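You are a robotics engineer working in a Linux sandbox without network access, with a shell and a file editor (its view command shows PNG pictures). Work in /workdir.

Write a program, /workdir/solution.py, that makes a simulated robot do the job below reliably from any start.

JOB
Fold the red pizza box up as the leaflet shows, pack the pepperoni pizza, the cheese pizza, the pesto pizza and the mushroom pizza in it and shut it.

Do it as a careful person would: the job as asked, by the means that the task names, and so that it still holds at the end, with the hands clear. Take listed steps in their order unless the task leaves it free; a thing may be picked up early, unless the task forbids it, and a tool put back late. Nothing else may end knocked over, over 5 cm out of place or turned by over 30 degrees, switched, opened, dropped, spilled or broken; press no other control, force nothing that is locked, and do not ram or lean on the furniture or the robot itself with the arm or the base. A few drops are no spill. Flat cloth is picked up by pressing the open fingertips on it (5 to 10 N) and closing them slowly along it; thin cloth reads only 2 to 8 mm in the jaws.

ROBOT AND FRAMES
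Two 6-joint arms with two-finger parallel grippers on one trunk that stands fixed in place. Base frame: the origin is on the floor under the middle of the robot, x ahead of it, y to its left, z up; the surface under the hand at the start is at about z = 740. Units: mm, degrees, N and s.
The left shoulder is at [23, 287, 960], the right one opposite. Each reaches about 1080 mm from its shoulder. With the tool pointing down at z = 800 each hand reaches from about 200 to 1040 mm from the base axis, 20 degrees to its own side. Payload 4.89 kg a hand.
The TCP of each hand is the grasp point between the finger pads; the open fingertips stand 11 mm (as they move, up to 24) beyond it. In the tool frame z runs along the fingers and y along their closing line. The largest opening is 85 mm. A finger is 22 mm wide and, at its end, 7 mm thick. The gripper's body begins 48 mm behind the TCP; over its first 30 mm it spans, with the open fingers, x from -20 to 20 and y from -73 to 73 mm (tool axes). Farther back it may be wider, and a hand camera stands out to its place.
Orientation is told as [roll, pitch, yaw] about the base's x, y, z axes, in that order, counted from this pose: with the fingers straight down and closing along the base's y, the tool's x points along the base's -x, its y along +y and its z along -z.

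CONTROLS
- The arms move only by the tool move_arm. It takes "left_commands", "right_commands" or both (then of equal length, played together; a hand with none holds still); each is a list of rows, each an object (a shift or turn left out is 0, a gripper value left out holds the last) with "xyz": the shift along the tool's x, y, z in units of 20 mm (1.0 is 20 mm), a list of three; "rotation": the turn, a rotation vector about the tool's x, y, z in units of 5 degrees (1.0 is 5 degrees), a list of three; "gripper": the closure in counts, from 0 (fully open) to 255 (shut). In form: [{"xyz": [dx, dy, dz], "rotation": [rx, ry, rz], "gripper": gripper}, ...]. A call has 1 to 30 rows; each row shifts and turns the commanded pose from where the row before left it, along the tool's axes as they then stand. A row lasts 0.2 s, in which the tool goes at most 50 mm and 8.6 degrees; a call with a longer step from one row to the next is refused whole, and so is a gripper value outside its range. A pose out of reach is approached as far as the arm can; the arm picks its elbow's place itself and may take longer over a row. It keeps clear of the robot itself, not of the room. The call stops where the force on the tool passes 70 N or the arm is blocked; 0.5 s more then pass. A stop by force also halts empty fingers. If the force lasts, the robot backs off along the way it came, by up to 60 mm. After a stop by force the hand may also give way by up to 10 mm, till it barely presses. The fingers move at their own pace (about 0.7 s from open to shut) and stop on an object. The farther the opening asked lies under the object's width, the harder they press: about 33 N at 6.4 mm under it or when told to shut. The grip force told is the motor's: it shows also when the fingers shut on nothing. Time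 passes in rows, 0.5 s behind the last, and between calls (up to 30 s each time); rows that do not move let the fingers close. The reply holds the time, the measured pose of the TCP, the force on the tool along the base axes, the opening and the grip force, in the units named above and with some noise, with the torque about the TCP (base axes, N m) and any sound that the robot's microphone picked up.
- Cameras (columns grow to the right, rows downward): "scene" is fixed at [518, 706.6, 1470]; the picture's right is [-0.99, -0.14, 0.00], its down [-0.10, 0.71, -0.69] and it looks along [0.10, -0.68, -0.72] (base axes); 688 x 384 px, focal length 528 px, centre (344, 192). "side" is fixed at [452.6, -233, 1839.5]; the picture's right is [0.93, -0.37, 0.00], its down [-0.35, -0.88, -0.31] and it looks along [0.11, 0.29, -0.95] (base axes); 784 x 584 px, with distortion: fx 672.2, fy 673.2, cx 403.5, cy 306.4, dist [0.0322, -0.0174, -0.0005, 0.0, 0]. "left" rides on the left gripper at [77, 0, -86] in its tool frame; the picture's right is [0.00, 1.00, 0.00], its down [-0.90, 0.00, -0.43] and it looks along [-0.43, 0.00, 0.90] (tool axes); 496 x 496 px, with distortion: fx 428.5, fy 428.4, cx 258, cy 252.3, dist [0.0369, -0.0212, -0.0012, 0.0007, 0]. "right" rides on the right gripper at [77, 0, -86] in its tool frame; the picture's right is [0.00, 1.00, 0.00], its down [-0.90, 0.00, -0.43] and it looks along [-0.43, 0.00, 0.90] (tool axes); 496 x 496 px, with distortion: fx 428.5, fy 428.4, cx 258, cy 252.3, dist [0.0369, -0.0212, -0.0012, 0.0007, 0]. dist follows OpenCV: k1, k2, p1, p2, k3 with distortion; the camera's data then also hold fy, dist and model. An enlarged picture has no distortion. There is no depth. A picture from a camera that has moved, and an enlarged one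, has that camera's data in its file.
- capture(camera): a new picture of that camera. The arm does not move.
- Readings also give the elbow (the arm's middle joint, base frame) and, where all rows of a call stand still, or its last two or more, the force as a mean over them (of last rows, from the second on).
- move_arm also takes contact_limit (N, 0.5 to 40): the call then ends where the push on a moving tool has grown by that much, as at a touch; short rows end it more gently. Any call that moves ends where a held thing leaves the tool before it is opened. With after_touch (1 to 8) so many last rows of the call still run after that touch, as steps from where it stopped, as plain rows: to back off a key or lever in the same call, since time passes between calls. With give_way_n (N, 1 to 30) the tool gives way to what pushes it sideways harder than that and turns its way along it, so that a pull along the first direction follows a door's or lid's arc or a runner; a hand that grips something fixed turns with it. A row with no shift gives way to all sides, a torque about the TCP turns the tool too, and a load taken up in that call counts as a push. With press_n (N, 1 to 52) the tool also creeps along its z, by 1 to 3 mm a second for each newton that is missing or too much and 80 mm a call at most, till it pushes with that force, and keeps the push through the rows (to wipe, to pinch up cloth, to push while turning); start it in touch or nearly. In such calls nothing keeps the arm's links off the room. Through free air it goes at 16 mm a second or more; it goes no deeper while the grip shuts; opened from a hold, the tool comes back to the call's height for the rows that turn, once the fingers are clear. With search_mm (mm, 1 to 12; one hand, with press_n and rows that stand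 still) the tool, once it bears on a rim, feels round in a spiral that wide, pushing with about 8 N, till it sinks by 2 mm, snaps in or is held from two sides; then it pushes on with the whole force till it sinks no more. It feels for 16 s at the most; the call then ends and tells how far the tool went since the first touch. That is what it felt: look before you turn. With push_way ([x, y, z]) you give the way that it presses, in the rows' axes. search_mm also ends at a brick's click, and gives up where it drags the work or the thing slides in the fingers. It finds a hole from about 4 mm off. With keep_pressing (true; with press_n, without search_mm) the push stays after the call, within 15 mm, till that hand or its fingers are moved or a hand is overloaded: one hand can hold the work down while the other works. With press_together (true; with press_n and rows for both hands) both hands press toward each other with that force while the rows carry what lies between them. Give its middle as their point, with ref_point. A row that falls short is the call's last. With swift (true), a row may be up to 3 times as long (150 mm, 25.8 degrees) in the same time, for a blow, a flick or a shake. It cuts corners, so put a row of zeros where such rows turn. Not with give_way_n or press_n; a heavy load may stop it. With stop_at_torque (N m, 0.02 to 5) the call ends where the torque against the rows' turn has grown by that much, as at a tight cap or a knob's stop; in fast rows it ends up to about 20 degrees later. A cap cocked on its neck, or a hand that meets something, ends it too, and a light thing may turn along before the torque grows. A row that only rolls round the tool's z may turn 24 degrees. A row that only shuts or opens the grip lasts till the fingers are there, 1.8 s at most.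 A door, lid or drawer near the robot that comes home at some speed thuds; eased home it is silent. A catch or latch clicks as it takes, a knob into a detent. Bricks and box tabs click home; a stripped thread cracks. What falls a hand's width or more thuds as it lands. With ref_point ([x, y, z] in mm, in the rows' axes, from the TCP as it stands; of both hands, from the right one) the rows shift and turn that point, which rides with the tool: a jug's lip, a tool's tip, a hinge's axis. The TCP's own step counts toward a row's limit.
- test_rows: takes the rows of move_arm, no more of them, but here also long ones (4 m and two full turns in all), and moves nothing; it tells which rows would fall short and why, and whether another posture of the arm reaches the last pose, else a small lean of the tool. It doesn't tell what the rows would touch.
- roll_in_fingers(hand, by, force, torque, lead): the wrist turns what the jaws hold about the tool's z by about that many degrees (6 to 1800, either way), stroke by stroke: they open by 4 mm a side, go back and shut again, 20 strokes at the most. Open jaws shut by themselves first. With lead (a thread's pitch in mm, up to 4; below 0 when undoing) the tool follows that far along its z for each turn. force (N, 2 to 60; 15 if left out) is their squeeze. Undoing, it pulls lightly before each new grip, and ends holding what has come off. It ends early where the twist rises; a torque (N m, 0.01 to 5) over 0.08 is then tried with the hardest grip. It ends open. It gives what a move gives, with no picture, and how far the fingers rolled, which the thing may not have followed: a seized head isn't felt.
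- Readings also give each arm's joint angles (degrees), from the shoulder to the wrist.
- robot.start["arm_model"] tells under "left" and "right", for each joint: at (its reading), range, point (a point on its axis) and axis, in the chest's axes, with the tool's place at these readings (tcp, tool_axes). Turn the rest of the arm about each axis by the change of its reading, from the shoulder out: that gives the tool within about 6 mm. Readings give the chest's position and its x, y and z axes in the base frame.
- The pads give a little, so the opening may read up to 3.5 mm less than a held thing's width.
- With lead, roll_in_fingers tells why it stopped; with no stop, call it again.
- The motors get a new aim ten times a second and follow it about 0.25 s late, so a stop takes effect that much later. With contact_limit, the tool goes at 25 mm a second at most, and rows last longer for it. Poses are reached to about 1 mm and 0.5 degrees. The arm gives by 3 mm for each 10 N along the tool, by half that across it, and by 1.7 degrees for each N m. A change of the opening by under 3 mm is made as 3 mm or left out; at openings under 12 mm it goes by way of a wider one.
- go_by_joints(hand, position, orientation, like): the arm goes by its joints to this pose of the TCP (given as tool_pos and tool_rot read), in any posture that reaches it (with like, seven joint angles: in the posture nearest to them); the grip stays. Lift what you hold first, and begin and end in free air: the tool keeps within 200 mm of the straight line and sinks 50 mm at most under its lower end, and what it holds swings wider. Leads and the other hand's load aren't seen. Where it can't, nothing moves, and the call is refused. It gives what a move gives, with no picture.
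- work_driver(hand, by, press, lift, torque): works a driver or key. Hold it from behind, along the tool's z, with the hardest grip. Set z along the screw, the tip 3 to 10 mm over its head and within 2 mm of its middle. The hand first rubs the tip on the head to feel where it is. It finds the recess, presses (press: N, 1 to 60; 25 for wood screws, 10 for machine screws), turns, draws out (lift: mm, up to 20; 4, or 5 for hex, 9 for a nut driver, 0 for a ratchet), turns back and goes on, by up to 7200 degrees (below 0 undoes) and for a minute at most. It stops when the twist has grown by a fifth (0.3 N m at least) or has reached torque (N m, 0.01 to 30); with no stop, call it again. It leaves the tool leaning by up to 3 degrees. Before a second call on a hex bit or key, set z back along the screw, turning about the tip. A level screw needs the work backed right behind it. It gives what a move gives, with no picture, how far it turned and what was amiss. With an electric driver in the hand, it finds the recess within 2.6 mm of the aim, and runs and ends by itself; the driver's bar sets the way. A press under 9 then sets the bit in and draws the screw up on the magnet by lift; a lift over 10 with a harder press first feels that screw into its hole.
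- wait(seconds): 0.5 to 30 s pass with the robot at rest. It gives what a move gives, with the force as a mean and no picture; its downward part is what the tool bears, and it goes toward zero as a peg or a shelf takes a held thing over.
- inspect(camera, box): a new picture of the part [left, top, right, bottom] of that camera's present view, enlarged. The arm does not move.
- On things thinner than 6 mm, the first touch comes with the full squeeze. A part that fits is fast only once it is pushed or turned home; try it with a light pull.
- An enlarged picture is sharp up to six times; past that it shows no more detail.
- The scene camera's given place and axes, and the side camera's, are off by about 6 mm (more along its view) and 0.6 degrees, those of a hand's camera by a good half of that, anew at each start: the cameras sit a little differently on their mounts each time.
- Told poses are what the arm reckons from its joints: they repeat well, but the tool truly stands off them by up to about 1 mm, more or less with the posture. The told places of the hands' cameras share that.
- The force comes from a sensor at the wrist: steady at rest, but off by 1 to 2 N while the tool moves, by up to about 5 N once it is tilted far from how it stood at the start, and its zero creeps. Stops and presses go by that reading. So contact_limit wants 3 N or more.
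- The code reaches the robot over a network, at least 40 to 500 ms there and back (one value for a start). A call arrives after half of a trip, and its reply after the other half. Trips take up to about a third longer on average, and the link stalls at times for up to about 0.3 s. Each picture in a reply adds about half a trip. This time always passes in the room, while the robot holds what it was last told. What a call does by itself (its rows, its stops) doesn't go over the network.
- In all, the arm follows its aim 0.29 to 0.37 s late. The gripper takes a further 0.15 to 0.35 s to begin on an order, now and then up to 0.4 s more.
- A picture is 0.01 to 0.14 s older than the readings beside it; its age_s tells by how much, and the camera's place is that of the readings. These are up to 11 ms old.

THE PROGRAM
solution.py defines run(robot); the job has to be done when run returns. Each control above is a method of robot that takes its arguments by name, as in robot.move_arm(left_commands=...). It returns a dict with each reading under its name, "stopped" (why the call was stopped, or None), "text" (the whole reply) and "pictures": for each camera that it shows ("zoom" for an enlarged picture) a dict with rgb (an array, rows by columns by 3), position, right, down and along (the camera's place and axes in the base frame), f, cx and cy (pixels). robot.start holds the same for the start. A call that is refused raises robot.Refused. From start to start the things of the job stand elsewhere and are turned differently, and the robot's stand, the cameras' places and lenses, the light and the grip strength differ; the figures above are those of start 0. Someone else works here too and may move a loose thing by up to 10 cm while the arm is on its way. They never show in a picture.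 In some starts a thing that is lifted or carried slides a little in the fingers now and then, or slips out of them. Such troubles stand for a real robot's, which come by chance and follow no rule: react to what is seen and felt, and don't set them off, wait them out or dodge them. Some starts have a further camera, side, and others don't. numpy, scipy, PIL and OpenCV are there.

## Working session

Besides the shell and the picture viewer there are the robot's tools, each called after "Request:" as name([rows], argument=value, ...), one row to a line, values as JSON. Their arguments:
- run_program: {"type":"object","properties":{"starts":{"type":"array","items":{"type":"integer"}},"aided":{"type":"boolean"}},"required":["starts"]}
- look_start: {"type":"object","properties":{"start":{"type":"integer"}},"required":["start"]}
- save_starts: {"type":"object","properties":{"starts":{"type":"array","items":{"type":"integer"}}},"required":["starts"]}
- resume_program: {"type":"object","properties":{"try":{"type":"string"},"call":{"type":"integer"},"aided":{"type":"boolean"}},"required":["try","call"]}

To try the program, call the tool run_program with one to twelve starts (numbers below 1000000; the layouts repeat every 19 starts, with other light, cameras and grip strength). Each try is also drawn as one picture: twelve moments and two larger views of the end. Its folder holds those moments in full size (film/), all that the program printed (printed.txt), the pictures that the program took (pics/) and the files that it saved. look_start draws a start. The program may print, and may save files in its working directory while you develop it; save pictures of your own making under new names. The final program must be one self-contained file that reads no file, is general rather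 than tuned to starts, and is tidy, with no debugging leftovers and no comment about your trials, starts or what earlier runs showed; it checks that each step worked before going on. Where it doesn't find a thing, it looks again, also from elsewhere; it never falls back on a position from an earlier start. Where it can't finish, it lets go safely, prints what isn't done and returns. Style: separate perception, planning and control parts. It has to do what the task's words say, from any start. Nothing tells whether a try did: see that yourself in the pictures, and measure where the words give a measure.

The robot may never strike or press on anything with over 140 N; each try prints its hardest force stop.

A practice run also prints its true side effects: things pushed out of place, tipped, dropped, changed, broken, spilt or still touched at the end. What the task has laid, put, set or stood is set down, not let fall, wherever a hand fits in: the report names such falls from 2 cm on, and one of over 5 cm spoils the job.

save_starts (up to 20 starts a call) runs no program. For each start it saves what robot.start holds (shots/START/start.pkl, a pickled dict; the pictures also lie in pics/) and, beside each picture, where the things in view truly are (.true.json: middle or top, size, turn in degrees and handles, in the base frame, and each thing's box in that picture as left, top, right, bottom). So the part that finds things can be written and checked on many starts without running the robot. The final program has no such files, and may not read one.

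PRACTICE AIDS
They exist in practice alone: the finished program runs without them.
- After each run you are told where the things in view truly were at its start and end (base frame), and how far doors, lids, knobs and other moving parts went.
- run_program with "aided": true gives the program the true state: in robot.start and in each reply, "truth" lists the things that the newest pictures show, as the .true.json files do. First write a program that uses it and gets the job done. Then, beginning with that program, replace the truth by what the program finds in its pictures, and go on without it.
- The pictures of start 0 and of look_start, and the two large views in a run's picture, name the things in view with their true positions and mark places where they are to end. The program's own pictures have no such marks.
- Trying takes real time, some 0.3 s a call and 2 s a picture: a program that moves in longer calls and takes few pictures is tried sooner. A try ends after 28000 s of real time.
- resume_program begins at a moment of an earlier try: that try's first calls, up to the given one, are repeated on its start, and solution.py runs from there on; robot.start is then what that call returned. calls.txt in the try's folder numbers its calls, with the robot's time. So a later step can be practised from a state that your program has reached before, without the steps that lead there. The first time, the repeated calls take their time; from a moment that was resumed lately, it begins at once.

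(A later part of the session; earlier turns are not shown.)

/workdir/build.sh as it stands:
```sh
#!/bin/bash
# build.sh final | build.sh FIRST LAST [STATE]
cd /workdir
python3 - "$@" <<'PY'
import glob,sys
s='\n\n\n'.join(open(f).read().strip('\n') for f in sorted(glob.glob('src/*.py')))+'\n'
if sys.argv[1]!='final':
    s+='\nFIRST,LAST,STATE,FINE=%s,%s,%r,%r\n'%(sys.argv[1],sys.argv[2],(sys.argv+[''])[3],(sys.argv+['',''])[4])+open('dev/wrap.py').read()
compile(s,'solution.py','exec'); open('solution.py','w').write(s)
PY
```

Request:
run_program(starts=[254,235,7,121,233])

```text
start 254: the program ran to its end; ended at 147 s after 63 calls; force stops 0; side effects: none; picture: runs/083_start254/film.png
truly, at the start (base frame, mm): red pizza box middle [419.0, 130.0, 741.0], turned -28.0 degrees; pepperoni pizza middle [498.0, -228.0, 753.0], turned -2.0 degrees; red pizza box inside top [420.0, 131.0, 743.0], turned -28.0 degrees; cheese pizza middle [586.0, -231.0, 753.0], turned 38.0 degrees; pesto pizza middle [501.0, -140.0, 753.0], turned 78.0 degrees; mushroom pizza middle [589.0, -143.0, 753.0], turned 118.0 degrees; red pizza box right side middle [509.0, 82.0, 741.0], turned to 0.0 degrees (shut 90.0, open 0.0); red pizza box right back ear middle [559.0, 176.0, 741.0], turned to 0.0 degrees (shut 90.0, open 0.0); red pizza box back wall middle [470.0, 224.0, 741.0], turned to -0.0 degrees (shut 90.0, open 0.0); red pizza box right front ear middle [458.0, -14.0, 741.0], turned to -0.0 degrees (shut 90.0, open 0.0); red pizza box right lid wing middle [601.0, 273.0, 741.0], turned to 0.0 degrees (shut 90.0, open 0.0); red pizza box front wall middle [369.0, 35.0, 741.0], turned to -0.0 degrees (shut 90.0, open 0.0); red pizza box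 wall top middle [357.0, 14.0, 741.0], turned to -0.0 degrees (shut 90.0, open 0.0); red pizza box lid middle [518.0, 314.0, 741.0], turned to 0.0 degrees (shut 90.0, open 0.0); pizza project tray middle [543.0, -185.0, 748.0], turned -2.0 degrees; red pizza box inner wall middle [346.0, -7.0, 741.0], turned to 0.0 degrees (shut 90.0, open 0.0)
truly, at the end (base frame, mm): red pizza box middle [582.0, 141.0, 742.0], turned 0.0 degrees; pepperoni pizza middle [498.0, -228.0, 753.0], turned -2.0 degrees; red pizza box inside top [582.0, 143.0, 743.0], turned 0.0 degrees; cheese pizza middle [586.0, -231.0, 753.0], turned 38.0 degrees; pesto pizza middle [501.0, -140.0, 753.0], turned 78.0 degrees; mushroom pizza middle [589.0, -143.0, 753.0], turned 118.0 degrees; red pizza box left back ear middle [481.0, 248.0, 742.0], turned to 0.0 degrees (shut 90.0, open 0.0); red pizza box left side middle [480.0, 142.0, 742.0], turned to -0.0 degrees (shut 90.0, open 0.0); red pizza box back wall middle [583.0, 248.0, 742.0], turned to -0.0 degrees (shut 90.0, open 0.0); red pizza box left lid wing middle [491.0, 354.0, 742.0], turned to -0.0 degrees (shut 90.0, open 0.0); red pizza box lid middle [584.0, 350.0, 741.0], turned to 0.0 degrees (shut 90.0, open 0.0); red pizza box left front ear middle [479.0, 33.0, 742.0], turned to 0.0 degrees (shut 90.0, open 0.0); red pizza box right back ear middle [685.0, 247.0, 742.0], turned to 0.0 degrees (shut 90.0, open 0.0); red pizza box front wall middle [581.0, 34.0, 742.0], turned to -0.0 degrees (shut 90.0, open 0.0); red pizza box right side middle [684.0, 140.0, 742.0], turned to 0.0 degrees (shut 90.0, open 0.0); red pizza box wall top middle [581.0, 10.0, 742.0], turned to -0.0 degrees (shut 90.0, open 0.0)
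truly, parts that move: red pizza box right side turns from 90 (shut) to 0 (open) degrees: 0 at the start, 0 to 0 on the way, 0 at the end; red pizza box right back ear turns from 90 (shut) to 0 (open) degrees: 0 at the start, 0 to 0 on the way, 0 at the end; red pizza box back wall turns from 90 (shut) to 0 (open) degrees: -0 at the start, -0 to -0 on the way, -0 at the end; red pizza box right front ear turns from 90 (shut) to 0 (open) degrees: -0 at the start, -0 to -0 on the way, 0 at the end; red pizza box right lid wing turns from 90 (shut) to 0 (open) degrees: 0 at the start, 0 to 0 on the way, 0 at the end; red pizza box front wall turns from 90 (shut) to 0 (open) degrees: -0 at the start, -0 to -0 on the way, -0 at the end; red pizza box wall top turns from 90 (shut) to 0 (open) degrees: -0 at the start, -0 to -0 on the way, -0 at the end; red pizza box lid turns from 90 (shut) to 0 (open) degrees: 0 at the start, 0 to 0 on the way, 0 at the end
The box is folded, packed and shut.

start 235: the program ran to its end; ended at 156 s after 64 calls; force stops 0; side effects: none; picture: runs/083_start235/film.png
truly, at the start (base frame, mm): red pizza box middle [419.0, 130.0, 741.0], turned -28.0 degrees; pepperoni pizza middle [498.0, -228.0, 753.0], turned -2.0 degrees; red pizza box inside top [420.0, 131.0, 743.0], turned -28.0 degrees; cheese pizza middle [586.0, -231.0, 753.0], turned 38.0 degrees; pesto pizza middle [501.0, -140.0, 753.0], turned 78.0 degrees; mushroom pizza middle [589.0, -143.0, 753.0], turned 118.0 degrees; red pizza box right side middle [509.0, 82.0, 741.0], turned to 0.0 degrees (shut 90.0, open 0.0); red pizza box right back ear middle [559.0, 176.0, 741.0], turned to 0.0 degrees (shut 90.0, open 0.0); red pizza box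 right front ear middle [458.0, -14.0, 741.0], turned to -0.0 degrees (shut 90.0, open 0.0); pizza project tray middle [543.0, -185.0, 748.0], turned -2.0 degrees; red pizza box back wall middle [470.0, 224.0, 741.0], turned to -0.0 degrees (shut 90.0, open 0.0); red pizza box right lid wing middle [601.0, 273.0, 741.0], turned to 0.0 degrees (shut 90.0, open 0.0); red pizza box front wall middle [369.0, 35.0, 741.0], turned to -0.0 degrees (shut 90.0, open 0.0); red pizza box wall top middle [357.0, 14.0, 741.0], turned to -0.0 degrees (shut 90.0, open 0.0); red pizza box lid middle [518.0, 314.0, 741.0], turned to 0.0 degrees (shut 90.0, open 0.0); red pizza box inner wall middle [346.0, -7.0, 741.0], turned to 0.0 degrees (shut 90.0, open 0.0)
truly, at the end (base frame, mm): red pizza box middle [588.0, 134.0, 742.0], turned -1.0 degrees; pepperoni pizza middle [498.0, -228.0, 753.0], turned -2.0 degrees; red pizza box inside top [588.0, 136.0, 743.0], turned -1.0 degrees; cheese pizza middle [586.0, -231.0, 753.0], turned 38.0 degrees; pesto pizza middle [501.0, -140.0, 753.0], turned 78.0 degrees; mushroom pizza middle [589.0, -143.0, 753.0], turned 118.0 degrees; red pizza box left back ear middle [489.0, 243.0, 742.0], turned to 0.1 degrees (shut 90.0, open 0.0); red pizza box left side middle [486.0, 137.0, 742.0], turned to -0.0 degrees (shut 90.0, open 0.0); red pizza box back wall middle [590.0, 242.0, 742.0], turned to -0.0 degrees (shut 90.0, open 0.0); red pizza box left lid wing middle [501.0, 349.0, 742.0], turned to 0.0 degrees (shut 90.0, open 0.0); red pizza box lid middle [593.0, 343.0, 742.0], turned to 0.0 degrees (shut 90.0, open 0.0); red pizza box left front ear middle [483.0, 28.0, 742.0], turned to 0.0 degrees (shut 90.0, open 0.0); red pizza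 box right back ear middle [692.0, 238.0, 742.0], turned to 0.0 degrees (shut 90.0, open 0.0); red pizza box front wall middle [585.0, 27.0, 742.0], turned to 0.0 degrees (shut 90.0, open 0.0); red pizza box right side middle [690.0, 132.0, 742.0], turned to -0.0 degrees (shut 90.0, open 0.0); red pizza box wall top middle [584.0, 3.0, 742.0], turned to -0.0 degrees (shut 90.0, open 0.0)
truly, parts that move: red pizza box right side turns from 90 (shut) to 0 (open) degrees: 0 at the start, 0 to 0 on the way, -0 at the end; red pizza box right back ear turns from 90 (shut) to 0 (open) degrees: 0 at the start, 0 to 0 on the way, 0 at the end; red pizza box right front ear turns from 90 (shut) to 0 (open) degrees: -0 at the start, -0.2 to -0 on the way, -0 at the end; red pizza box back wall turns from 90 (shut) to 0 (open) degrees: -0 at the start, -0 to -0 on the way, -0 at the end; red pizza box right lid wing turns from 90 (shut) to 0 (open) degrees: 0 at the start, 0 to 0 on the way, -0 at the end; red pizza box front wall turns from 90 (shut) to 0 (open) degrees: -0 at the start, -0 to -0 on the way, 0 at the end; red pizza box wall top turns from 90 (shut) to 0 (open) degrees: -0 at the start, -0 to -0 on the way, -0 at the end; red pizza box lid turns from 90 (shut) to 0 (open) degrees: 0 at the start, 0 to 0 on the way, 0 at the end
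The box is folded, packed and shut.

start 7: the program ran to its end; ended at 170 s after 63 calls; force stops 0; side effects: none; picture: runs/083_start7/film.png
truly, at the start (base frame, mm): red pizza box middle [419.0, 130.0, 741.0], turned -28.0 degrees; pepperoni pizza middle [498.0, -228.0, 753.0], turned -2.0 degrees; red pizza box inside top [420.0, 131.0, 743.0], turned -28.0 degrees; cheese pizza middle [586.0, -231.0, 753.0], turned 38.0 degrees; pesto pizza middle [501.0, -140.0, 753.0], turned 78.0 degrees; mushroom pizza middle [589.0, -143.0, 753.0], turned 118.0 degrees; pizza project tray middle [543.0, -185.0, 748.0], turned -2.0 degrees; red pizza box right back ear middle [559.0, 176.0, 741.0], turned to 0.0 degrees (shut 90.0, open 0.0); red pizza box back wall middle [470.0, 224.0, 741.0], turned to -0.0 degrees (shut 90.0, open 0.0); red pizza box right side middle [509.0, 82.0, 741.0], turned to 0.0 degrees (shut 90.0, open 0.0); red pizza box right lid wing middle [601.0, 273.0, 741.0], turned to 0.0 degrees (shut 90.0, open 0.0); red pizza box lid middle [518.0, 314.0, 741.0], turned to 0.0 degrees (shut 90.0, open 0.0); red pizza box left back ear middle [379.0, 272.0, 741.0], turned to 0.0 degrees (shut 90.0, open 0.0); red pizza box right front ear middle [458.0, -14.0, 741.0], turned to -0.0 degrees (shut 90.0, open 0.0); red pizza box left side middle [329.0, 178.0, 741.0], turned to 0.0 degrees (shut 90.0, open 0.0); red pizza box front wall middle [369.0, 35.0, 741.0], turned to -0.0 degrees (shut 90.0, open 0.0)
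truly, at the end (base frame, mm): red pizza box middle [589.0, 137.0, 742.0], turned 0.0 degrees; pepperoni pizza middle [498.0, -228.0, 753.0], turned -2.0 degrees; red pizza box inside top [589.0, 138.0, 743.0], turned 0.0 degrees; cheese pizza middle [586.0, -231.0, 753.0], turned 38.0 degrees; pesto pizza middle [501.0, -140.0, 753.0], turned 78.0 degrees; mushroom pizza middle [589.0, -143.0, 753.0], turned 118.0 degrees; red pizza box left back ear middle [488.0, 244.0, 742.0], turned to 0.1 degrees (shut 90.0, open 0.0); red pizza box left side middle [487.0, 137.0, 742.0], turned to 0.0 degrees (shut 90.0, open 0.0); red pizza box back wall middle [590.0, 244.0, 742.0], turned to -0.0 degrees (shut 90.0, open 0.0); red pizza box left lid wing middle [498.0, 349.0, 741.0], turned to 0.0 degrees (shut 90.0, open 0.0); red pizza box lid middle [590.0, 346.0, 742.0], turned to 0.0 degrees (shut 90.0, open 0.0); red pizza box left front ear middle [486.0, 28.0, 742.0], turned to 0.0 degrees (shut 90.0, open 0.0); red pizza box right back ear middle [692.0, 243.0, 742.0], turned to 0.0 degrees (shut 90.0, open 0.0); red pizza box front wall middle [588.0, 29.0, 742.0], turned to 0.0 degrees (shut 90.0, open 0.0); red pizza box right side middle [691.0, 136.0, 742.0], turned to -0.0 degrees (shut 90.0, open 0.0); red pizza box wall top middle [588.0, 5.0, 742.0], turned to -0.0 degrees (shut 90.0, open 0.0)
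truly, parts that move: red pizza box right back ear turns from 90 (shut) to 0 (open) degrees: 0 at the start, 0 to 0 on the way, 0 at the end; red pizza box back wall turns from 90 (shut) to 0 (open) degrees: -0 at the start, -0 to -0 on the way, -0 at the end; red pizza box right side turns from 90 (shut) to 0 (open) degrees: 0 at the start, 0 to 0 on the way, -0 at the end; red pizza box right lid wing turns from 90 (shut) to 0 (open) degrees: 0 at the start, 0 to 0 on the way, 0 at the end; red pizza box lid turns from 90 (shut) to 0 (open) degrees: 0 at the start, 0 to 0 on the way, 0 at the end; red pizza box left back ear turns from 90 (shut) to 0 (open) degrees: 0 at the start, 0 to 0.1 on the way, 0.1 at the end; red pizza box right front ear turns from 90 (shut) to 0 (open) degrees: -0 at the start, -0.1 to -0 on the way, -0 at the end; red pizza box left side turns from 90 (shut) to 0 (open) degrees: 0 at the start, 0 to 0 on the way, 0 at the end
The box is folded, packed and shut.

start 121: the program ran to its end; ended at 144 s after 63 calls; force stops 0; side effects: none; picture: runs/083_start121/film.png
truly, at the start (base frame, mm): red pizza box middle [419.0, 130.0, 741.0], turned -28.0 degrees; pepperoni pizza middle [498.0, -228.0, 753.0], turned -2.0 degrees; red pizza box inside top [420.0, 131.0, 743.0], turned -28.0 degrees; cheese pizza middle [585.0, -231.0, 753.0], turned 38.0 degrees; pesto pizza middle [501.0, -140.0, 753.0], turned 78.0 degrees; mushroom pizza middle [588.0, -143.0, 753.0], turned 118.0 degrees; red pizza box right back ear middle [559.0, 175.0, 741.0], turned to 0.0 degrees (shut 90.0, open 0.0); red pizza box right side middle [509.0, 81.0, 741.0], turned to 0.0 degrees (shut 90.0, open 0.0); red pizza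 box right lid wing middle [601.0, 273.0, 741.0], turned to 0.0 degrees (shut 90.0, open 0.0); red pizza box back wall middle [470.0, 224.0, 741.0], turned to -0.0 degrees (shut 90.0, open 0.0); red pizza box lid middle [518.0, 314.0, 741.0], turned to 0.0 degrees (shut 90.0, open 0.0); red pizza box right front ear middle [458.0, -15.0, 741.0], turned to -0.0 degrees (shut 90.0, open 0.0); red pizza box front wall middle [369.0, 35.0, 741.0], turned to -0.0 degrees (shut 90.0, open 0.0); pizza project tray middle [543.0, -185.0, 748.0], turned -2.0 degrees; red pizza box left back ear middle [380.0, 272.0, 741.0], turned to 0.0 degrees (shut 90.0, open 0.0); pizza box leaflet middle [884.0, 7.0, 873.0], turned -82.0 degrees
truly, at the end (base frame, mm): red pizza box middle [587.0, 143.0, 742.0], turned -1.0 degrees; pepperoni pizza middle [498.0, -228.0, 753.0], turned -2.0 degrees; red pizza box inside top [587.0, 145.0, 743.0], turned -1.0 degrees; cheese pizza middle [585.0, -231.0, 753.0], turned 38.0 degrees; pesto pizza middle [501.0, -140.0, 753.0], turned 78.0 degrees; mushroom pizza middle [588.0, -143.0, 753.0], turned 118.0 degrees; red pizza box left back ear middle [486.0, 251.0, 742.0], turned to -0.0 degrees (shut 90.0, open 0.0); red pizza box left side middle [485.0, 144.0, 742.0], turned to -0.0 degrees (shut 90.0, open 0.0); red pizza box back wall middle [588.0, 251.0, 742.0], turned to -0.0 degrees (shut 90.0, open 0.0); red pizza box left lid wing middle [496.0, 356.0, 742.0], turned to -0.0 degrees (shut 90.0, open 0.0); red pizza box lid middle [589.0, 352.0, 742.0], turned to 0.0 degrees (shut 90.0, open 0.0); red pizza box left front ear middle [484.0, 35.0, 742.0], turned to 0.0 degrees (shut 90.0, open 0.0); red pizza box right back ear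 middle [690.0, 249.0, 742.0], turned to 0.0 degrees (shut 90.0, open 0.0); red pizza box front wall middle [586.0, 36.0, 742.0], turned to 0.0 degrees (shut 90.0, open 0.0); red pizza box right side middle [689.0, 142.0, 742.0], turned to 0.0 degrees (shut 90.0, open 0.0); red pizza box wall top middle [586.0, 12.0, 742.0], turned to -0.0 degrees (shut 90.0, open 0.0)
truly, parts that move: red pizza box right back ear turns from 90 (shut) to 0 (open) degrees: 0 at the start, 0 to 0 on the way, 0 at the end; red pizza box right side turns from 90 (shut) to 0 (open) degrees: 0 at the start, 0 to 0 on the way, 0 at the end; red pizza box right lid wing turns from 90 (shut) to 0 (open) degrees: 0 at the start, 0 to 0 on the way, 0 at the end; red pizza box back wall turns from 90 (shut) to 0 (open) degrees: -0 at the start, -0 to -0 on the way, -0 at the end; red pizza box lid turns from 90 (shut) to 0 (open) degrees: 0 at the start, 0 to 0 on the way, 0 at the end; red pizza box right front ear turns from 90 (shut) to 0 (open) degrees: -0 at the start, -0 to 0.2 on the way, 0 at the end; red pizza box front wall turns from 90 (shut) to 0 (open) degrees: -0 at the start, -0 to -0 on the way, 0 at the end; red pizza box left back ear turns from 90 (shut) to 0 (open) degrees: 0 at the start, -0.1 to 0.3 on the way, -0 at the end
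The box is folded, packed and shut.

start 233: the program ran to its end; ended at 155 s after 64 calls; force stops 0; side effects: none; picture: runs/083_start233/film.png
truly, at the start (base frame, mm): red pizza box middle [417.0, 113.0, 741.0], turned -33.0 degrees; pepperoni pizza middle [382.0, -188.0, 753.0], turned -86.0 degrees; red pizza box inside top [418.0, 114.0, 743.0], turned -33.0 degrees; cheese pizza middle [388.0, -276.0, 753.0], turned -46.0 degrees; pesto pizza middle [470.0, -183.0, 753.0], turned -6.0 degrees; mushroom pizza middle [476.0, -271.0, 753.0], turned 34.0 degrees; red pizza box right back ear middle [560.0, 146.0, 741.0], turned to 0.0 degrees (shut 90.0, open 0.0); red pizza box right side middle [502.0, 57.0, 741.0], turned to 0.0 degrees (shut 90.0, open 0.0); red pizza box back wall middle [476.0, 202.0, 741.0], turned to -0.0 degrees (shut 90.0, open 0.0); red pizza box right lid wing middle [610.0, 239.0, 741.0], turned to 0.0 degrees (shut 90.0, open 0.0); red pizza box lid middle [531.0, 288.0, 741.0], turned to 0.0 degrees (shut 90.0, open 0.0); red pizza box left back ear middle [390.0, 258.0, 741.0], turned to 0.0 degrees (shut 90.0, open 0.0); red pizza box right front ear middle [443.0, -34.0, 741.0], turned to -0.0 degrees (shut 90.0, open 0.0); pizza project tray middle [429.0, -229.0, 748.0], turned -86.0 degrees; red pizza box left side middle [331.0, 169.0, 741.0], turned to 0.0 degrees (shut 90.0, open 0.0); red pizza box front wall middle [358.0, 23.0, 741.0], turned to -0.0 degrees (shut 90.0, open 0.0)
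truly, at the end (base frame, mm): red pizza box middle [584.0, 100.0, 741.0], turned -1.0 degrees; pepperoni pizza middle [382.0, -188.0, 753.0], turned -86.0 degrees; red pizza box inside top [584.0, 102.0, 743.0], turned -1.0 degrees; cheese pizza middle [388.0, -276.0, 753.0], turned -46.0 degrees; pesto pizza middle [470.0, -183.0, 753.0], turned -6.0 degrees; mushroom pizza middle [476.0, -271.0, 753.0], turned 34.0 degrees; red pizza box left back ear middle [483.0, 208.0, 741.0], turned to 0.0 degrees (shut 90.0, open 0.0); red pizza box left side middle [482.0, 101.0, 741.0], turned to -0.0 degrees (shut 90.0, open 0.0); red pizza box back wall middle [585.0, 207.0, 741.0], turned to 0.0 degrees (shut 90.0, open 0.0); red pizza box left lid wing middle [494.0, 313.0, 741.0], turned to -0.0 degrees (shut 90.0, open 0.0); red pizza box lid middle [586.0, 309.0, 741.0], turned to 0.0 degrees (shut 90.0, open 0.0); red pizza box left front ear middle [480.0, -8.0, 742.0], turned to 0.0 degrees (shut 90.0, open 0.0); red pizza box right back ear middle [687.0, 205.0, 742.0], turned to 0.0 degrees (shut 90.0, open 0.0); red pizza box right side middle [686.0, 99.0, 741.0], turned to 0.0 degrees (shut 90.0, open 0.0); red pizza box front wall middle [582.0, -7.0, 741.0], turned to -0.0 degrees (shut 90.0, open 0.0); red pizza box wall top middle [582.0, -31.0, 741.0], turned to -0.0 degrees (shut 90.0, open 0.0)
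truly, parts that move: red pizza box right back ear turns from 90 (shut) to 0 (open) degrees: 0 at the start, 0 to 0 on the way, 0 at the end; red pizza box right side turns from 90 (shut) to 0 (open) degrees: 0 at the start, 0 to 0 on the way, 0 at the end; red pizza box back wall turns from 90 (shut) to 0 (open) degrees: -0 at the start, -0 to -0 on the way, 0 at the end; red pizza box right lid wing turns from 90 (shut) to 0 (open) degrees: 0 at the start, 0 to 0 on the way, 0 at the end; red pizza box lid turns from 90 (shut) to 0 (open) degrees: 0 at the start, 0 to 0 on the way, 0 at the end; red pizza box left back ear turns from 90 (shut) to 0 (open) degrees: 0 at the start, 0 to 0.1 on the way, 0 at the end; red pizza box right front ear turns from 90 (shut) to 0 (open) degrees: -0 at the start, -0 to 0.1 on the way, 0 at the end; red pizza box left side turns from 90 (shut) to 0 (open) degrees: 0 at the start, 0 to 0 on the way, -0 at the end
The box is folded, packed and shut.
```

```bash
cd /workdir; for d in runs/083_*; do echo "== $d"; grep -v "as was asked\|touch\|reach_over" $d/log.txt | grep -v "  1[0-3]\.[0-9]\]\| 14[0-9]\.[0-9]\] \[" | cut -c1-150 | head -14; done
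```

```text
== runs/083_start121
STEP 0 laying the box ready call 0 t 0.0 {}
 FIT learn_seat err [418.1 128.8 740. ] -28.11123620752955  sp [0.1 0.1 0. ] [120, 148, 224, 143, 129, 145] [ 3.2 -0.6 -2.  -0.2 -0.3  0. ]
   33 slide l [-11.5 164.3   1.8] [0.3 2.  5.1] 0.0 24.0 r [293.5   8.8   0.2] [-2.4  1.9  5.4] 0.0 24.3  box [0. 0.] 0.0
   34 slide l [-116.   143.5    4. ] [-0.1 -0.1  0. ] 0.0 23.4 r [  97.1 -149.1    3. ] [-0.2  0.  -0.1] 0.0 24.5  box [0. 0.] 0.0
 FIT learn_seat err [587.2 143.6 740. ] -0.6470528635684509  sp [0.  0.1 0. ] [131, 141, 174, 144, 114, 177] [ 0.9  0.7 -6.6  0.3 -0.2 -0.5]
 FIT learn_seat err [585.9 142.4 740. ] -0.6338333906362732  sp [0.1 0.1 0. ] [131, 137, 237, 144, 141, 174] [ 3.7 -0.6 -2.  -0.2 -0.4  0.1]
STEP 1 end call 61 t 141.0 {}
== runs/083_start233
STEP 0 laying the box ready call 0 t 0.0 {}
 FIT learn_seat err [418.3 113.7 740. ] -33.10821204001169  sp [0.1 0.1 0. ] [121, 155, 213, 137, 131, 144] [-1.1 -0.5 -0.4  0.  -0.4 -0.1]
   34 slide l [-21.4 136.1  -0.1] [-0.7  0.2 -0.1] 0.0 18.1 r [298.    6.9   0.1] [-0.6  0.4 -0.2] 0.0 18.4  box [0. 0.] 0.0
   35 slide l [-115.6  144.3    3.2] [ 0.   0.  -0.2] 0.0 18.8 r [  97.2 -149.6    3.7] [ 0.9  0.2 -0.6] 0.0 18.5  box [0. 0.] 0.0
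 FIT learn_seat err [584.4  99.5 740. ] -0.734371907020039  sp [0.1 0.1 0. ] [126, 131, 175, 133, 123, 176] [ 1.9 -1.5  4.   0.1 -0.2  0.3]
 FIT learn_seat err [584.9 100.9 740. ] -0.6794658140078995  sp [0.1 0.1 0. ] [124, 139, 236, 143, 134, 177] [-1.  -0.7 -0.6  0.  -0.4 -0.1]
STEP 1 end call 62 t 151.7 {}
== runs/083_start235
STEP 0 laying the box ready call 0 t 0.0 {}
 FIT learn_seat err [419.4 130.4 740. ] -28.154897606296434  sp [0.1 0.1 0. ] [120, 149, 218, 139, 119, 140] [ 0.4 -1.8  1.8  0.  -0.3 -0.3]
   34 slide l [-12.9 161.6  -0.5] [ 0.3  0.4 -0.5] 0.0 32.2 r [294.    7.2   1.2] [0.3 1.1 4.8] 0.0 32.0  box [0. 0.] 0.0
   35 slide l [-115.9  143.6    4. ] [ 0.6 -0.1  0. ] 0.0 31.9 r [  97.  -149.2    2.5] [-0.4  0.5 -0.2] 0.0 32.7  box [0. 0.] 0.0
 FIT learn_seat err [587.3 133.5 740. ] -1.4935864959560992  sp [0.  0.1 0. ] [131, 136, 174, 130, 126, 177] [ 1.6 -3.1  1.8  0.4  0.1 -0.2]
 FIT learn_seat err [588.  134.9 740. ] -1.501615595205505  sp [0.1 0.1 0. ] [129, 137, 236, 144, 140, 172] [ 1.4 -2.2  1.6 -0.1 -0.4 -0.3]
STEP 1 end call 62 t 151.6 {}
== runs/083_start254
STEP 0 laying the box ready call 0 t 0.0 {}
 FIT learn_seat err [418.9 128.  740. ] -28.076542921228853  sp [0.1 0.1 0. ] [122, 148, 225, 143, 124, 141] [ 0.1 -0.8 -1.5  0.   0.   0.2]
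   33 slide l [-22.5 159.7   0.4] [0.8 2.2 3.1] 0.0 33.6 r [283.6   3.8   0. ] [0.1 1.5 2.3] 0.0 32.5  box [0. 0.] 0.0
   34 slide l [-116.   143.9    3.6] [ 0.  -0.3  0. ] 0.0 34.0 r [  96.2 -148.5    3.2] [ 0.4  1.4 -0.4] 0.0 32.9  box [0. 0.] 0.0
 FIT learn_seat err [581.6 141.5 740. ] -0.4196922473428386  sp [0.  0.1 0. ] [129, 138, 172, 135, 125, 175] [-0.5 -5.  -1.1 -0.4 -0.2  0.1]
 FIT learn_seat err [581.9 139.3 740. ] -0.3893567296761109  sp [0.1 0.1 0. ] [132, 139, 246, 145, 140, 176] [ 1.  -0.7 -1.4  0.1 -0.1  0.2]
STEP 1 end call 61 t 143.6 {}
== runs/083_start7
STEP 0 laying the box ready call 0 t 0.0 {}
 FIT learn_seat err [420.4 128.9 740. ] -28.060777405423153  sp [0.1 0.1 0. ] [116, 144, 211, 137, 109, 134] [ 0.2 -0.3  7.2  0.3 -0.6 -0.2]
   33 slide l [-14.8 161.8  -0.2] [-0.4  0.1  0.2] 0.0 34.8 r [291.3   8.8   2.3] [-0.6  2.1  4.6] 0.0 35.3  box [0. 0.] 0.0
   34 slide l [-116.   143.1    3.9] [-0.1 -0.9  0.3] 0.0 34.5 r [  97.2 -147.     3.7] [-0.2  1.3  0.4] 0.0 35.4  box [0. 0.] 0.0
 FIT learn_seat err [588.5 135.7 740. ] -0.3951762050839309  sp [0.  0.1 0. ] [131, 142, 176, 136, 129, 173] [-2.3  0.5 -2.8 -0.1  0.2 -0.1]
 FIT learn_seat err [590.  135.7 740. ] -0.3910793952640818  sp [0.1 0.1 0. ] [127, 127, 232, 143, 134, 172] [-0.3 -0.6  7.1  0.2 -0.5 -0.1]
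STEP 1 end call 61 t 165.0 {}
```

```bash
cd /workdir; ./build.sh final; awk 'length>120' solution.py; grep -n "development\|pickle\|open(\|truth" solution.py; python3 -m pyflakes solution.py 2>/dev/null; diff dev/solution_080.py solution.py; cp solution.py dev/solution_084.py; rm -rf dev/src_084; cp -r src dev/src_084; ls runs | sed 's/.*start//' | sort -n | uniq | tail -5 | tr '\n' ' '; python3 -c "print([(s,s%19) for s in range(255,280)])"
```

```text
524a525,536
> def view_down(hand, target, distance):
>     """A view from straight above; where that is too far, it leans toward the shoulder to keep target in sight."""
>     upright = camera_pose(target, distance, tilt=25.0, opening=85.0)
>     axis = np.cross(wrist_span(hand, upright), Z)
>     for lean in range(16):
>         swing = turn(axis / np.linalg.norm(axis), lean)
>         pose = upright._replace(pos=target + swing @ (upright.pos - target), rot=swing @ upright.rot)
>         if np.linalg.norm(wrist_span(hand, pose)) <= WRIST_REACH:
>             break
>     return within_reach(hand, pose)
> 
> 
533,534c545,546
< NOTCH = {s: Corner((s * 106.0, 138.8, -1.0), (s * 20.0, 10.0, 0.0)) for s in (1, -1)}
< NOOK = {s: Corner((s * 91.0, -142.6, -1.0), (s * 12.0, -12.0, 0.0)) for s in (1, -1)}
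---
> NOTCH = {s: Corner((s * 106.0, 138.8, -0.4), (s * 20.0, 10.0, 0.0)) for s in (1, -1)}
> NOOK = {s: Corner((s * 91.0, -142.6, -0.4), (s * 12.0, -12.0, 0.0)) for s in (1, -1)}
1471c1483
<         view = self.view("right", view_from("right", level, distance, tilt=25.0))
---
>         view = self.view("right", view_down("right", level, distance))
247 249 252 253 254 [(255, 8), (256, 9), (257, 10), (258, 11), (259, 12), (260, 13), (261, 14), (262, 15), (263, 16), (264, 17), (265, 18), (266, 0), (267, 1), (268, 2), (269, 3), (270, 4), (271, 5), (272, 6), (273, 7), (274, 8), (275, 9), (276, 10), (277, 11), (278, 12), (279, 13)]
```

Request:
run_program(starts=[255,256,257,258,259,262,265,267,269,270,271,273])

```text
start 255: the program ran to its end; ended at 1189 s after 443 calls; force stops 0; side effects: none; picture: runs/084_start255/film.png
truly, at the start (base frame, mm): red pizza box middle [462.0, -62.0, 741.0], turned -90.0 degrees; pepperoni pizza middle [421.0, -425.0, 753.0], turned -59.0 degrees; red pizza box inside top [464.0, -62.0, 743.0], turned -90.0 degrees; cheese pizza middle [466.0, -500.0, 753.0], turned -19.0 degrees; pesto pizza middle [496.0, -379.0, 753.0], turned 21.0 degrees; mushroom pizza middle [542.0, -454.0, 753.0], turned 61.0 degrees; pizza project tray middle [481.0, -440.0, 748.0], turned -59.0 degrees; red pizza box right side middle [462.0, -165.0, 741.0], turned to 0.0 degrees (shut 90.0, open 0.0); red pizza box back wall middle [569.0, -63.0, 741.0], turned to -0.0 degrees (shut 90.0, open 0.0); red pizza box front wall middle [355.0, -62.0, 741.0], turned to -0.0 degrees (shut 90.0, open 0.0); red pizza box left side middle [463.0, 40.0, 741.0], turned to 0.0 degrees (shut 90.0, open 0.0); red pizza box right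 back ear middle [568.0, -165.0, 741.0], turned to 0.0 degrees (shut 90.0, open 0.0); red pizza box wall top middle [331.0, -62.0, 741.0], turned to -0.0 degrees (shut 90.0, open 0.0); red pizza box right front ear middle [353.0, -164.0, 741.0], turned to -0.0 degrees (shut 90.0, open 0.0); red pizza box left back ear middle [569.0, 39.0, 741.0], turned to 0.0 degrees (shut 90.0, open 0.0); red pizza box inner wall middle [308.0, -62.0, 741.0], turned to -0.0 degrees (shut 90.0, open 0.0)
truly, at the end (base frame, mm): red pizza box middle [589.0, 37.0, 741.0], turned -1.0 degrees; pepperoni pizza middle [619.0, 70.0, 751.0], turned -78.0 degrees; red pizza box inside top [589.0, 39.0, 743.0], turned -1.0 degrees; cheese pizza middle [558.0, 71.0, 751.0], turned -7.0 degrees; pesto pizza middle [618.0, 6.0, 751.0], turned 41.0 degrees; mushroom pizza middle [557.0, 7.0, 751.0], turned 61.0 degrees; red pizza box left lid wing middle [512.0, 43.0, 765.0], turned to 91.2 degrees (shut 90.0, open 0.0); red pizza box left side middle [507.0, 38.0, 762.0], turned to 89.3 degrees (shut 90.0, open 0.0); red pizza box lid middle [589.0, 44.0, 781.0], turned to 94.2 degrees (shut 90.0, open 0.0); red pizza box left back ear middle [531.0, 121.0, 762.0], turned to 89.3 degrees (shut 90.0, open 0.0); red pizza box left front ear middle [531.0, -46.0, 762.0], turned to 89.5 degrees (shut 90.0, open 0.0); red pizza box wall top middle [587.0, -46.0, 783.0], turned to 90.7 degrees (shut 90.0, open 0.0); red pizza box lid flap middle [588.0, -38.0, 763.0], turned to 85.3 degrees (shut 90.0, open 0.0); red pizza box back wall middle [590.0, 125.0, 762.0], turned to 87.0 degrees (shut 90.0, open 0.0); red pizza box inner wall middle [588.0, -43.0, 762.0], turned to 88.3 degrees (shut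 90.0, open 0.0); red pizza box front wall middle [587.0, -50.0, 762.0], turned to 89.3 degrees (shut 90.0, open 0.0)
truly, parts that move: red pizza box right side turns from 90 (shut) to 0 (open) degrees: 0 at the start, 0 to 145.8 on the way, 89.3 at the end; red pizza box back wall turns from 90 (shut) to 0 (open) degrees: -0 at the start, -0 to 90.6 on the way, 87 at the end; red pizza box front wall turns from 90 (shut) to 0 (open) degrees: -0 at the start, -0 to 90.7 on the way, 89.3 at the end; red pizza box left side turns from 90 (shut) to 0 (open) degrees: 0 at the start, -0.1 to 145.8 on the way, 89.3 at the end; red pizza box right back ear turns from 90 (shut) to 0 (open) degrees: 0 at the start, -27.5 to 147.2 on the way, 89.3 at the end; red pizza box wall top turns from 90 (shut) to 0 (open) degrees: -0 at the start, -0 to 97.8 on the way, 90.7 at the end; red pizza box right front ear turns from 90 (shut) to 0 (open) degrees: -0 at the start, -27.5 to 152 on the way, 89.5 at the end; red pizza box left back ear turns from 90 (shut) to 0 (open) degrees: 0 at the start, -27.6 to 153.9 on the way, 89.3 at the end
The box is folded, packed and shut.

start 256: the program ran to its end; ended at 1123 s after 419 calls; force stops 0; side effects: none; picture: runs/084_start256/film.png
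truly, at the start (base frame, mm): red pizza box middle [433.0, 140.0, 741.0], turned -92.0 degrees; pepperoni pizza middle [539.0, -317.0, 753.0], turned 83.0 degrees; red pizza box inside top [435.0, 140.0, 743.0], turned -92.0 degrees; cheese pizza middle [550.0, -229.0, 753.0], turned 123.0 degrees; pesto pizza middle [452.0, -306.0, 753.0], turned 163.0 degrees; mushroom pizza middle [463.0, -218.0, 753.0], turned -157.0 degrees; pizza project tray middle [501.0, -268.0, 748.0], turned 83.0 degrees; red pizza box right lid wing middle [641.0, 40.0, 741.0], turned to 0.0 degrees (shut 90.0, open 0.0); red pizza box right back ear middle [536.0, 34.0, 741.0], turned to 0.0 degrees (shut 90.0, open 0.0); red pizza box lid middle [642.0, 133.0, 741.0], turned to 0.0 degrees (shut 90.0, open 0.0); red pizza box back wall middle [540.0, 136.0, 741.0], turned to -0.0 degrees (shut 90.0, open 0.0); red pizza box lid flap middle [739.0, 129.0, 741.0], turned to 0.0 degrees (shut 90.0, open 0.0); red pizza box left lid wing middle [648.0, 225.0, 741.0], turned to 0.0 degrees (shut 90.0, open 0.0); red pizza box right side middle [429.0, 38.0, 741.0], turned to 0.0 degrees (shut 90.0, open 0.0); red pizza box left back ear middle [543.0, 238.0, 741.0], turned to 0.0 degrees (shut 90.0, open 0.0); pizza box leaflet middle [897.0, -28.0, 873.0], turned -101.0 degrees
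truly, at the end (base frame, mm): red pizza box middle [581.0, 53.0, 741.0], turned -1.0 degrees; pepperoni pizza middle [613.0, 84.0, 751.0], turned 112.0 degrees; red pizza box inside top [581.0, 55.0, 743.0], turned -1.0 degrees; cheese pizza middle [550.0, 85.0, 751.0], turned 143.0 degrees; pesto pizza middle [611.0, 20.0, 751.0], turned 162.0 degrees; mushroom pizza middle [548.0, 21.0, 751.0], turned -158.0 degrees; red pizza box left lid wing middle [507.0, 59.0, 766.0], turned to 102.2 degrees (shut 90.0, open 0.0); red pizza box left side middle [499.0, 55.0, 762.0], turned to 89.2 degrees (shut 90.0, open 0.0); red pizza box lid middle [581.0, 60.0, 781.0], turned to 93.7 degrees (shut 90.0, open 0.0); red pizza box left back ear middle [524.0, 138.0, 762.0], turned to 89.3 degrees (shut 90.0, open 0.0); red pizza box wall top middle [579.0, -31.0, 783.0], turned to 90.7 degrees (shut 90.0, open 0.0); red pizza box left front ear middle [523.0, -29.0, 762.0], turned to 89.5 degrees (shut 90.0, open 0.0); red pizza box lid flap middle [579.0, -22.0, 764.0], turned to 85.7 degrees (shut 90.0, open 0.0); red pizza box inner wall middle [579.0, -27.0, 762.0], turned to 88.3 degrees (shut 90.0, open 0.0); red pizza box back wall middle [583.0, 141.0, 762.0], turned to 87.0 degrees (shut 90.0, open 0.0); red pizza box front wall middle [579.0, -34.0, 762.0], turned to 89.3 degrees (shut 90.0, open 0.0)
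truly, parts that move: red pizza box right lid wing turns from 90 (shut) to 0 (open) degrees: 0 at the start, -0.1 to 165.1 on the way, 98.4 at the end; red pizza box right back ear turns from 90 (shut) to 0 (open) degrees: 0 at the start, -25.1 to 150 on the way, 89.3 at the end; red pizza box lid turns from 90 (shut) to 0 (open) degrees: 0 at the start, -6.2 to 93.7 on the way, 93.7 at the end; red pizza box back wall turns from 90 (shut) to 0 (open) degrees: -0 at the start, -0.1 to 90.6 on the way, 87 at the end; red pizza box lid flap turns from 90 (shut) to 0 (open) degrees: 0 at the start, -2.9 to 105.1 on the way, 85.7 at the end; red pizza box left lid wing turns from 90 (shut) to 0 (open) degrees: 0 at the start, -0.3 to 171.9 on the way, 102.2 at the end; red pizza box right side turns from 90 (shut) to 0 (open) degrees: 0 at the start, 0 to 145 on the way, 89.2 at the end; red pizza box left back ear turns from 90 (shut) to 0 (open) degrees: 0 at the start, -27.9 to 151.8 on the way, 89.3 at the end
The box is folded, packed and shut.

start 257: the program ran to its end; ended at 998 s after 399 calls; force stops 0; side effects: none; picture: runs/084_start257/film.png
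truly, at the start (base frame, mm): red pizza box middle [591.0, 55.0, 741.0], turned -1.0 degrees; pepperoni pizza middle [610.0, -234.0, 753.0], turned -55.0 degrees; red pizza box inside top [591.0, 57.0, 743.0], turned -1.0 degrees; cheese pizza middle [661.0, -306.0, 753.0], turned -15.0 degrees; pesto pizza middle [682.0, -183.0, 753.0], turned 25.0 degrees; mushroom pizza middle [732.0, -255.0, 753.0], turned 65.0 degrees; red pizza box back wall middle [593.0, 163.0, 741.0], turned to -0.0 degrees (shut 90.0, open 0.0); red pizza box right back ear middle [694.0, 161.0, 741.0], turned to 0.0 degrees (shut 90.0, open 0.0); red pizza box right side middle [694.0, 54.0, 741.0], turned to 0.0 degrees (shut 90.0, open 0.0); red pizza box lid middle [594.0, 265.0, 741.0], turned to 0.0 degrees (shut 90.0, open 0.0); red pizza box right lid wing middle [686.0, 266.0, 741.0], turned to 0.0 degrees (shut 90.0, open 0.0); red pizza box left back ear middle [491.0, 163.0, 741.0], turned to 0.0 degrees (shut 90.0, open 0.0); red pizza box left side middle [489.0, 57.0, 741.0], turned to 0.0 degrees (shut 90.0, open 0.0); red pizza box front wall middle [590.0, -52.0, 741.0], turned to -0.0 degrees (shut 90.0, open 0.0); red pizza box left lid wing middle [501.0, 268.0, 741.0], turned to 0.0 degrees (shut 90.0, open 0.0); red pizza box right front ear middle [692.0, -55.0, 741.0], turned to -0.0 degrees (shut 90.0, open 0.0)
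truly, at the end (base frame, mm): red pizza box middle [569.0, 80.0, 741.0], turned -4.0 degrees; pepperoni pizza middle [603.0, 111.0, 751.0], turned -35.0 degrees; red pizza box inside top [569.0, 82.0, 743.0], turned -4.0 degrees; cheese pizza middle [540.0, 115.0, 751.0], turned -31.0 degrees; pesto pizza middle [598.0, 48.0, 751.0], turned 45.0 degrees; mushroom pizza middle [536.0, 52.0, 751.0], turned 95.0 degrees; red pizza box left lid wing middle [493.0, 90.0, 765.0], turned to 92.6 degrees (shut 90.0, open 0.0); red pizza box left side middle [487.0, 86.0, 762.0], turned to 89.3 degrees (shut 90.0, open 0.0); red pizza box lid middle [569.0, 87.0, 781.0], turned to 94.1 degrees (shut 90.0, open 0.0); red pizza box left back ear middle [516.0, 167.0, 762.0], turned to 89.3 degrees (shut 90.0, open 0.0); red pizza box wall top middle [564.0, -3.0, 783.0], turned to 90.2 degrees (shut 90.0, open 0.0); red pizza box left front ear middle [508.0, 1.0, 762.0], turned to 89.5 degrees (shut 90.0, open 0.0); red pizza box lid flap middle [564.0, 5.0, 763.0], turned to 85.3 degrees (shut 90.0, open 0.0); red pizza box inner wall middle [564.0, 1.0, 762.0], turned to 88.8 degrees (shut 90.0, open 0.0); red pizza box back wall middle [574.0, 168.0, 762.0], turned to 87.0 degrees (shut 90.0, open 0.0); red pizza box front wall middle [563.0, -6.0, 762.0], turned to 89.3 degrees (shut 90.0, open 0.0)
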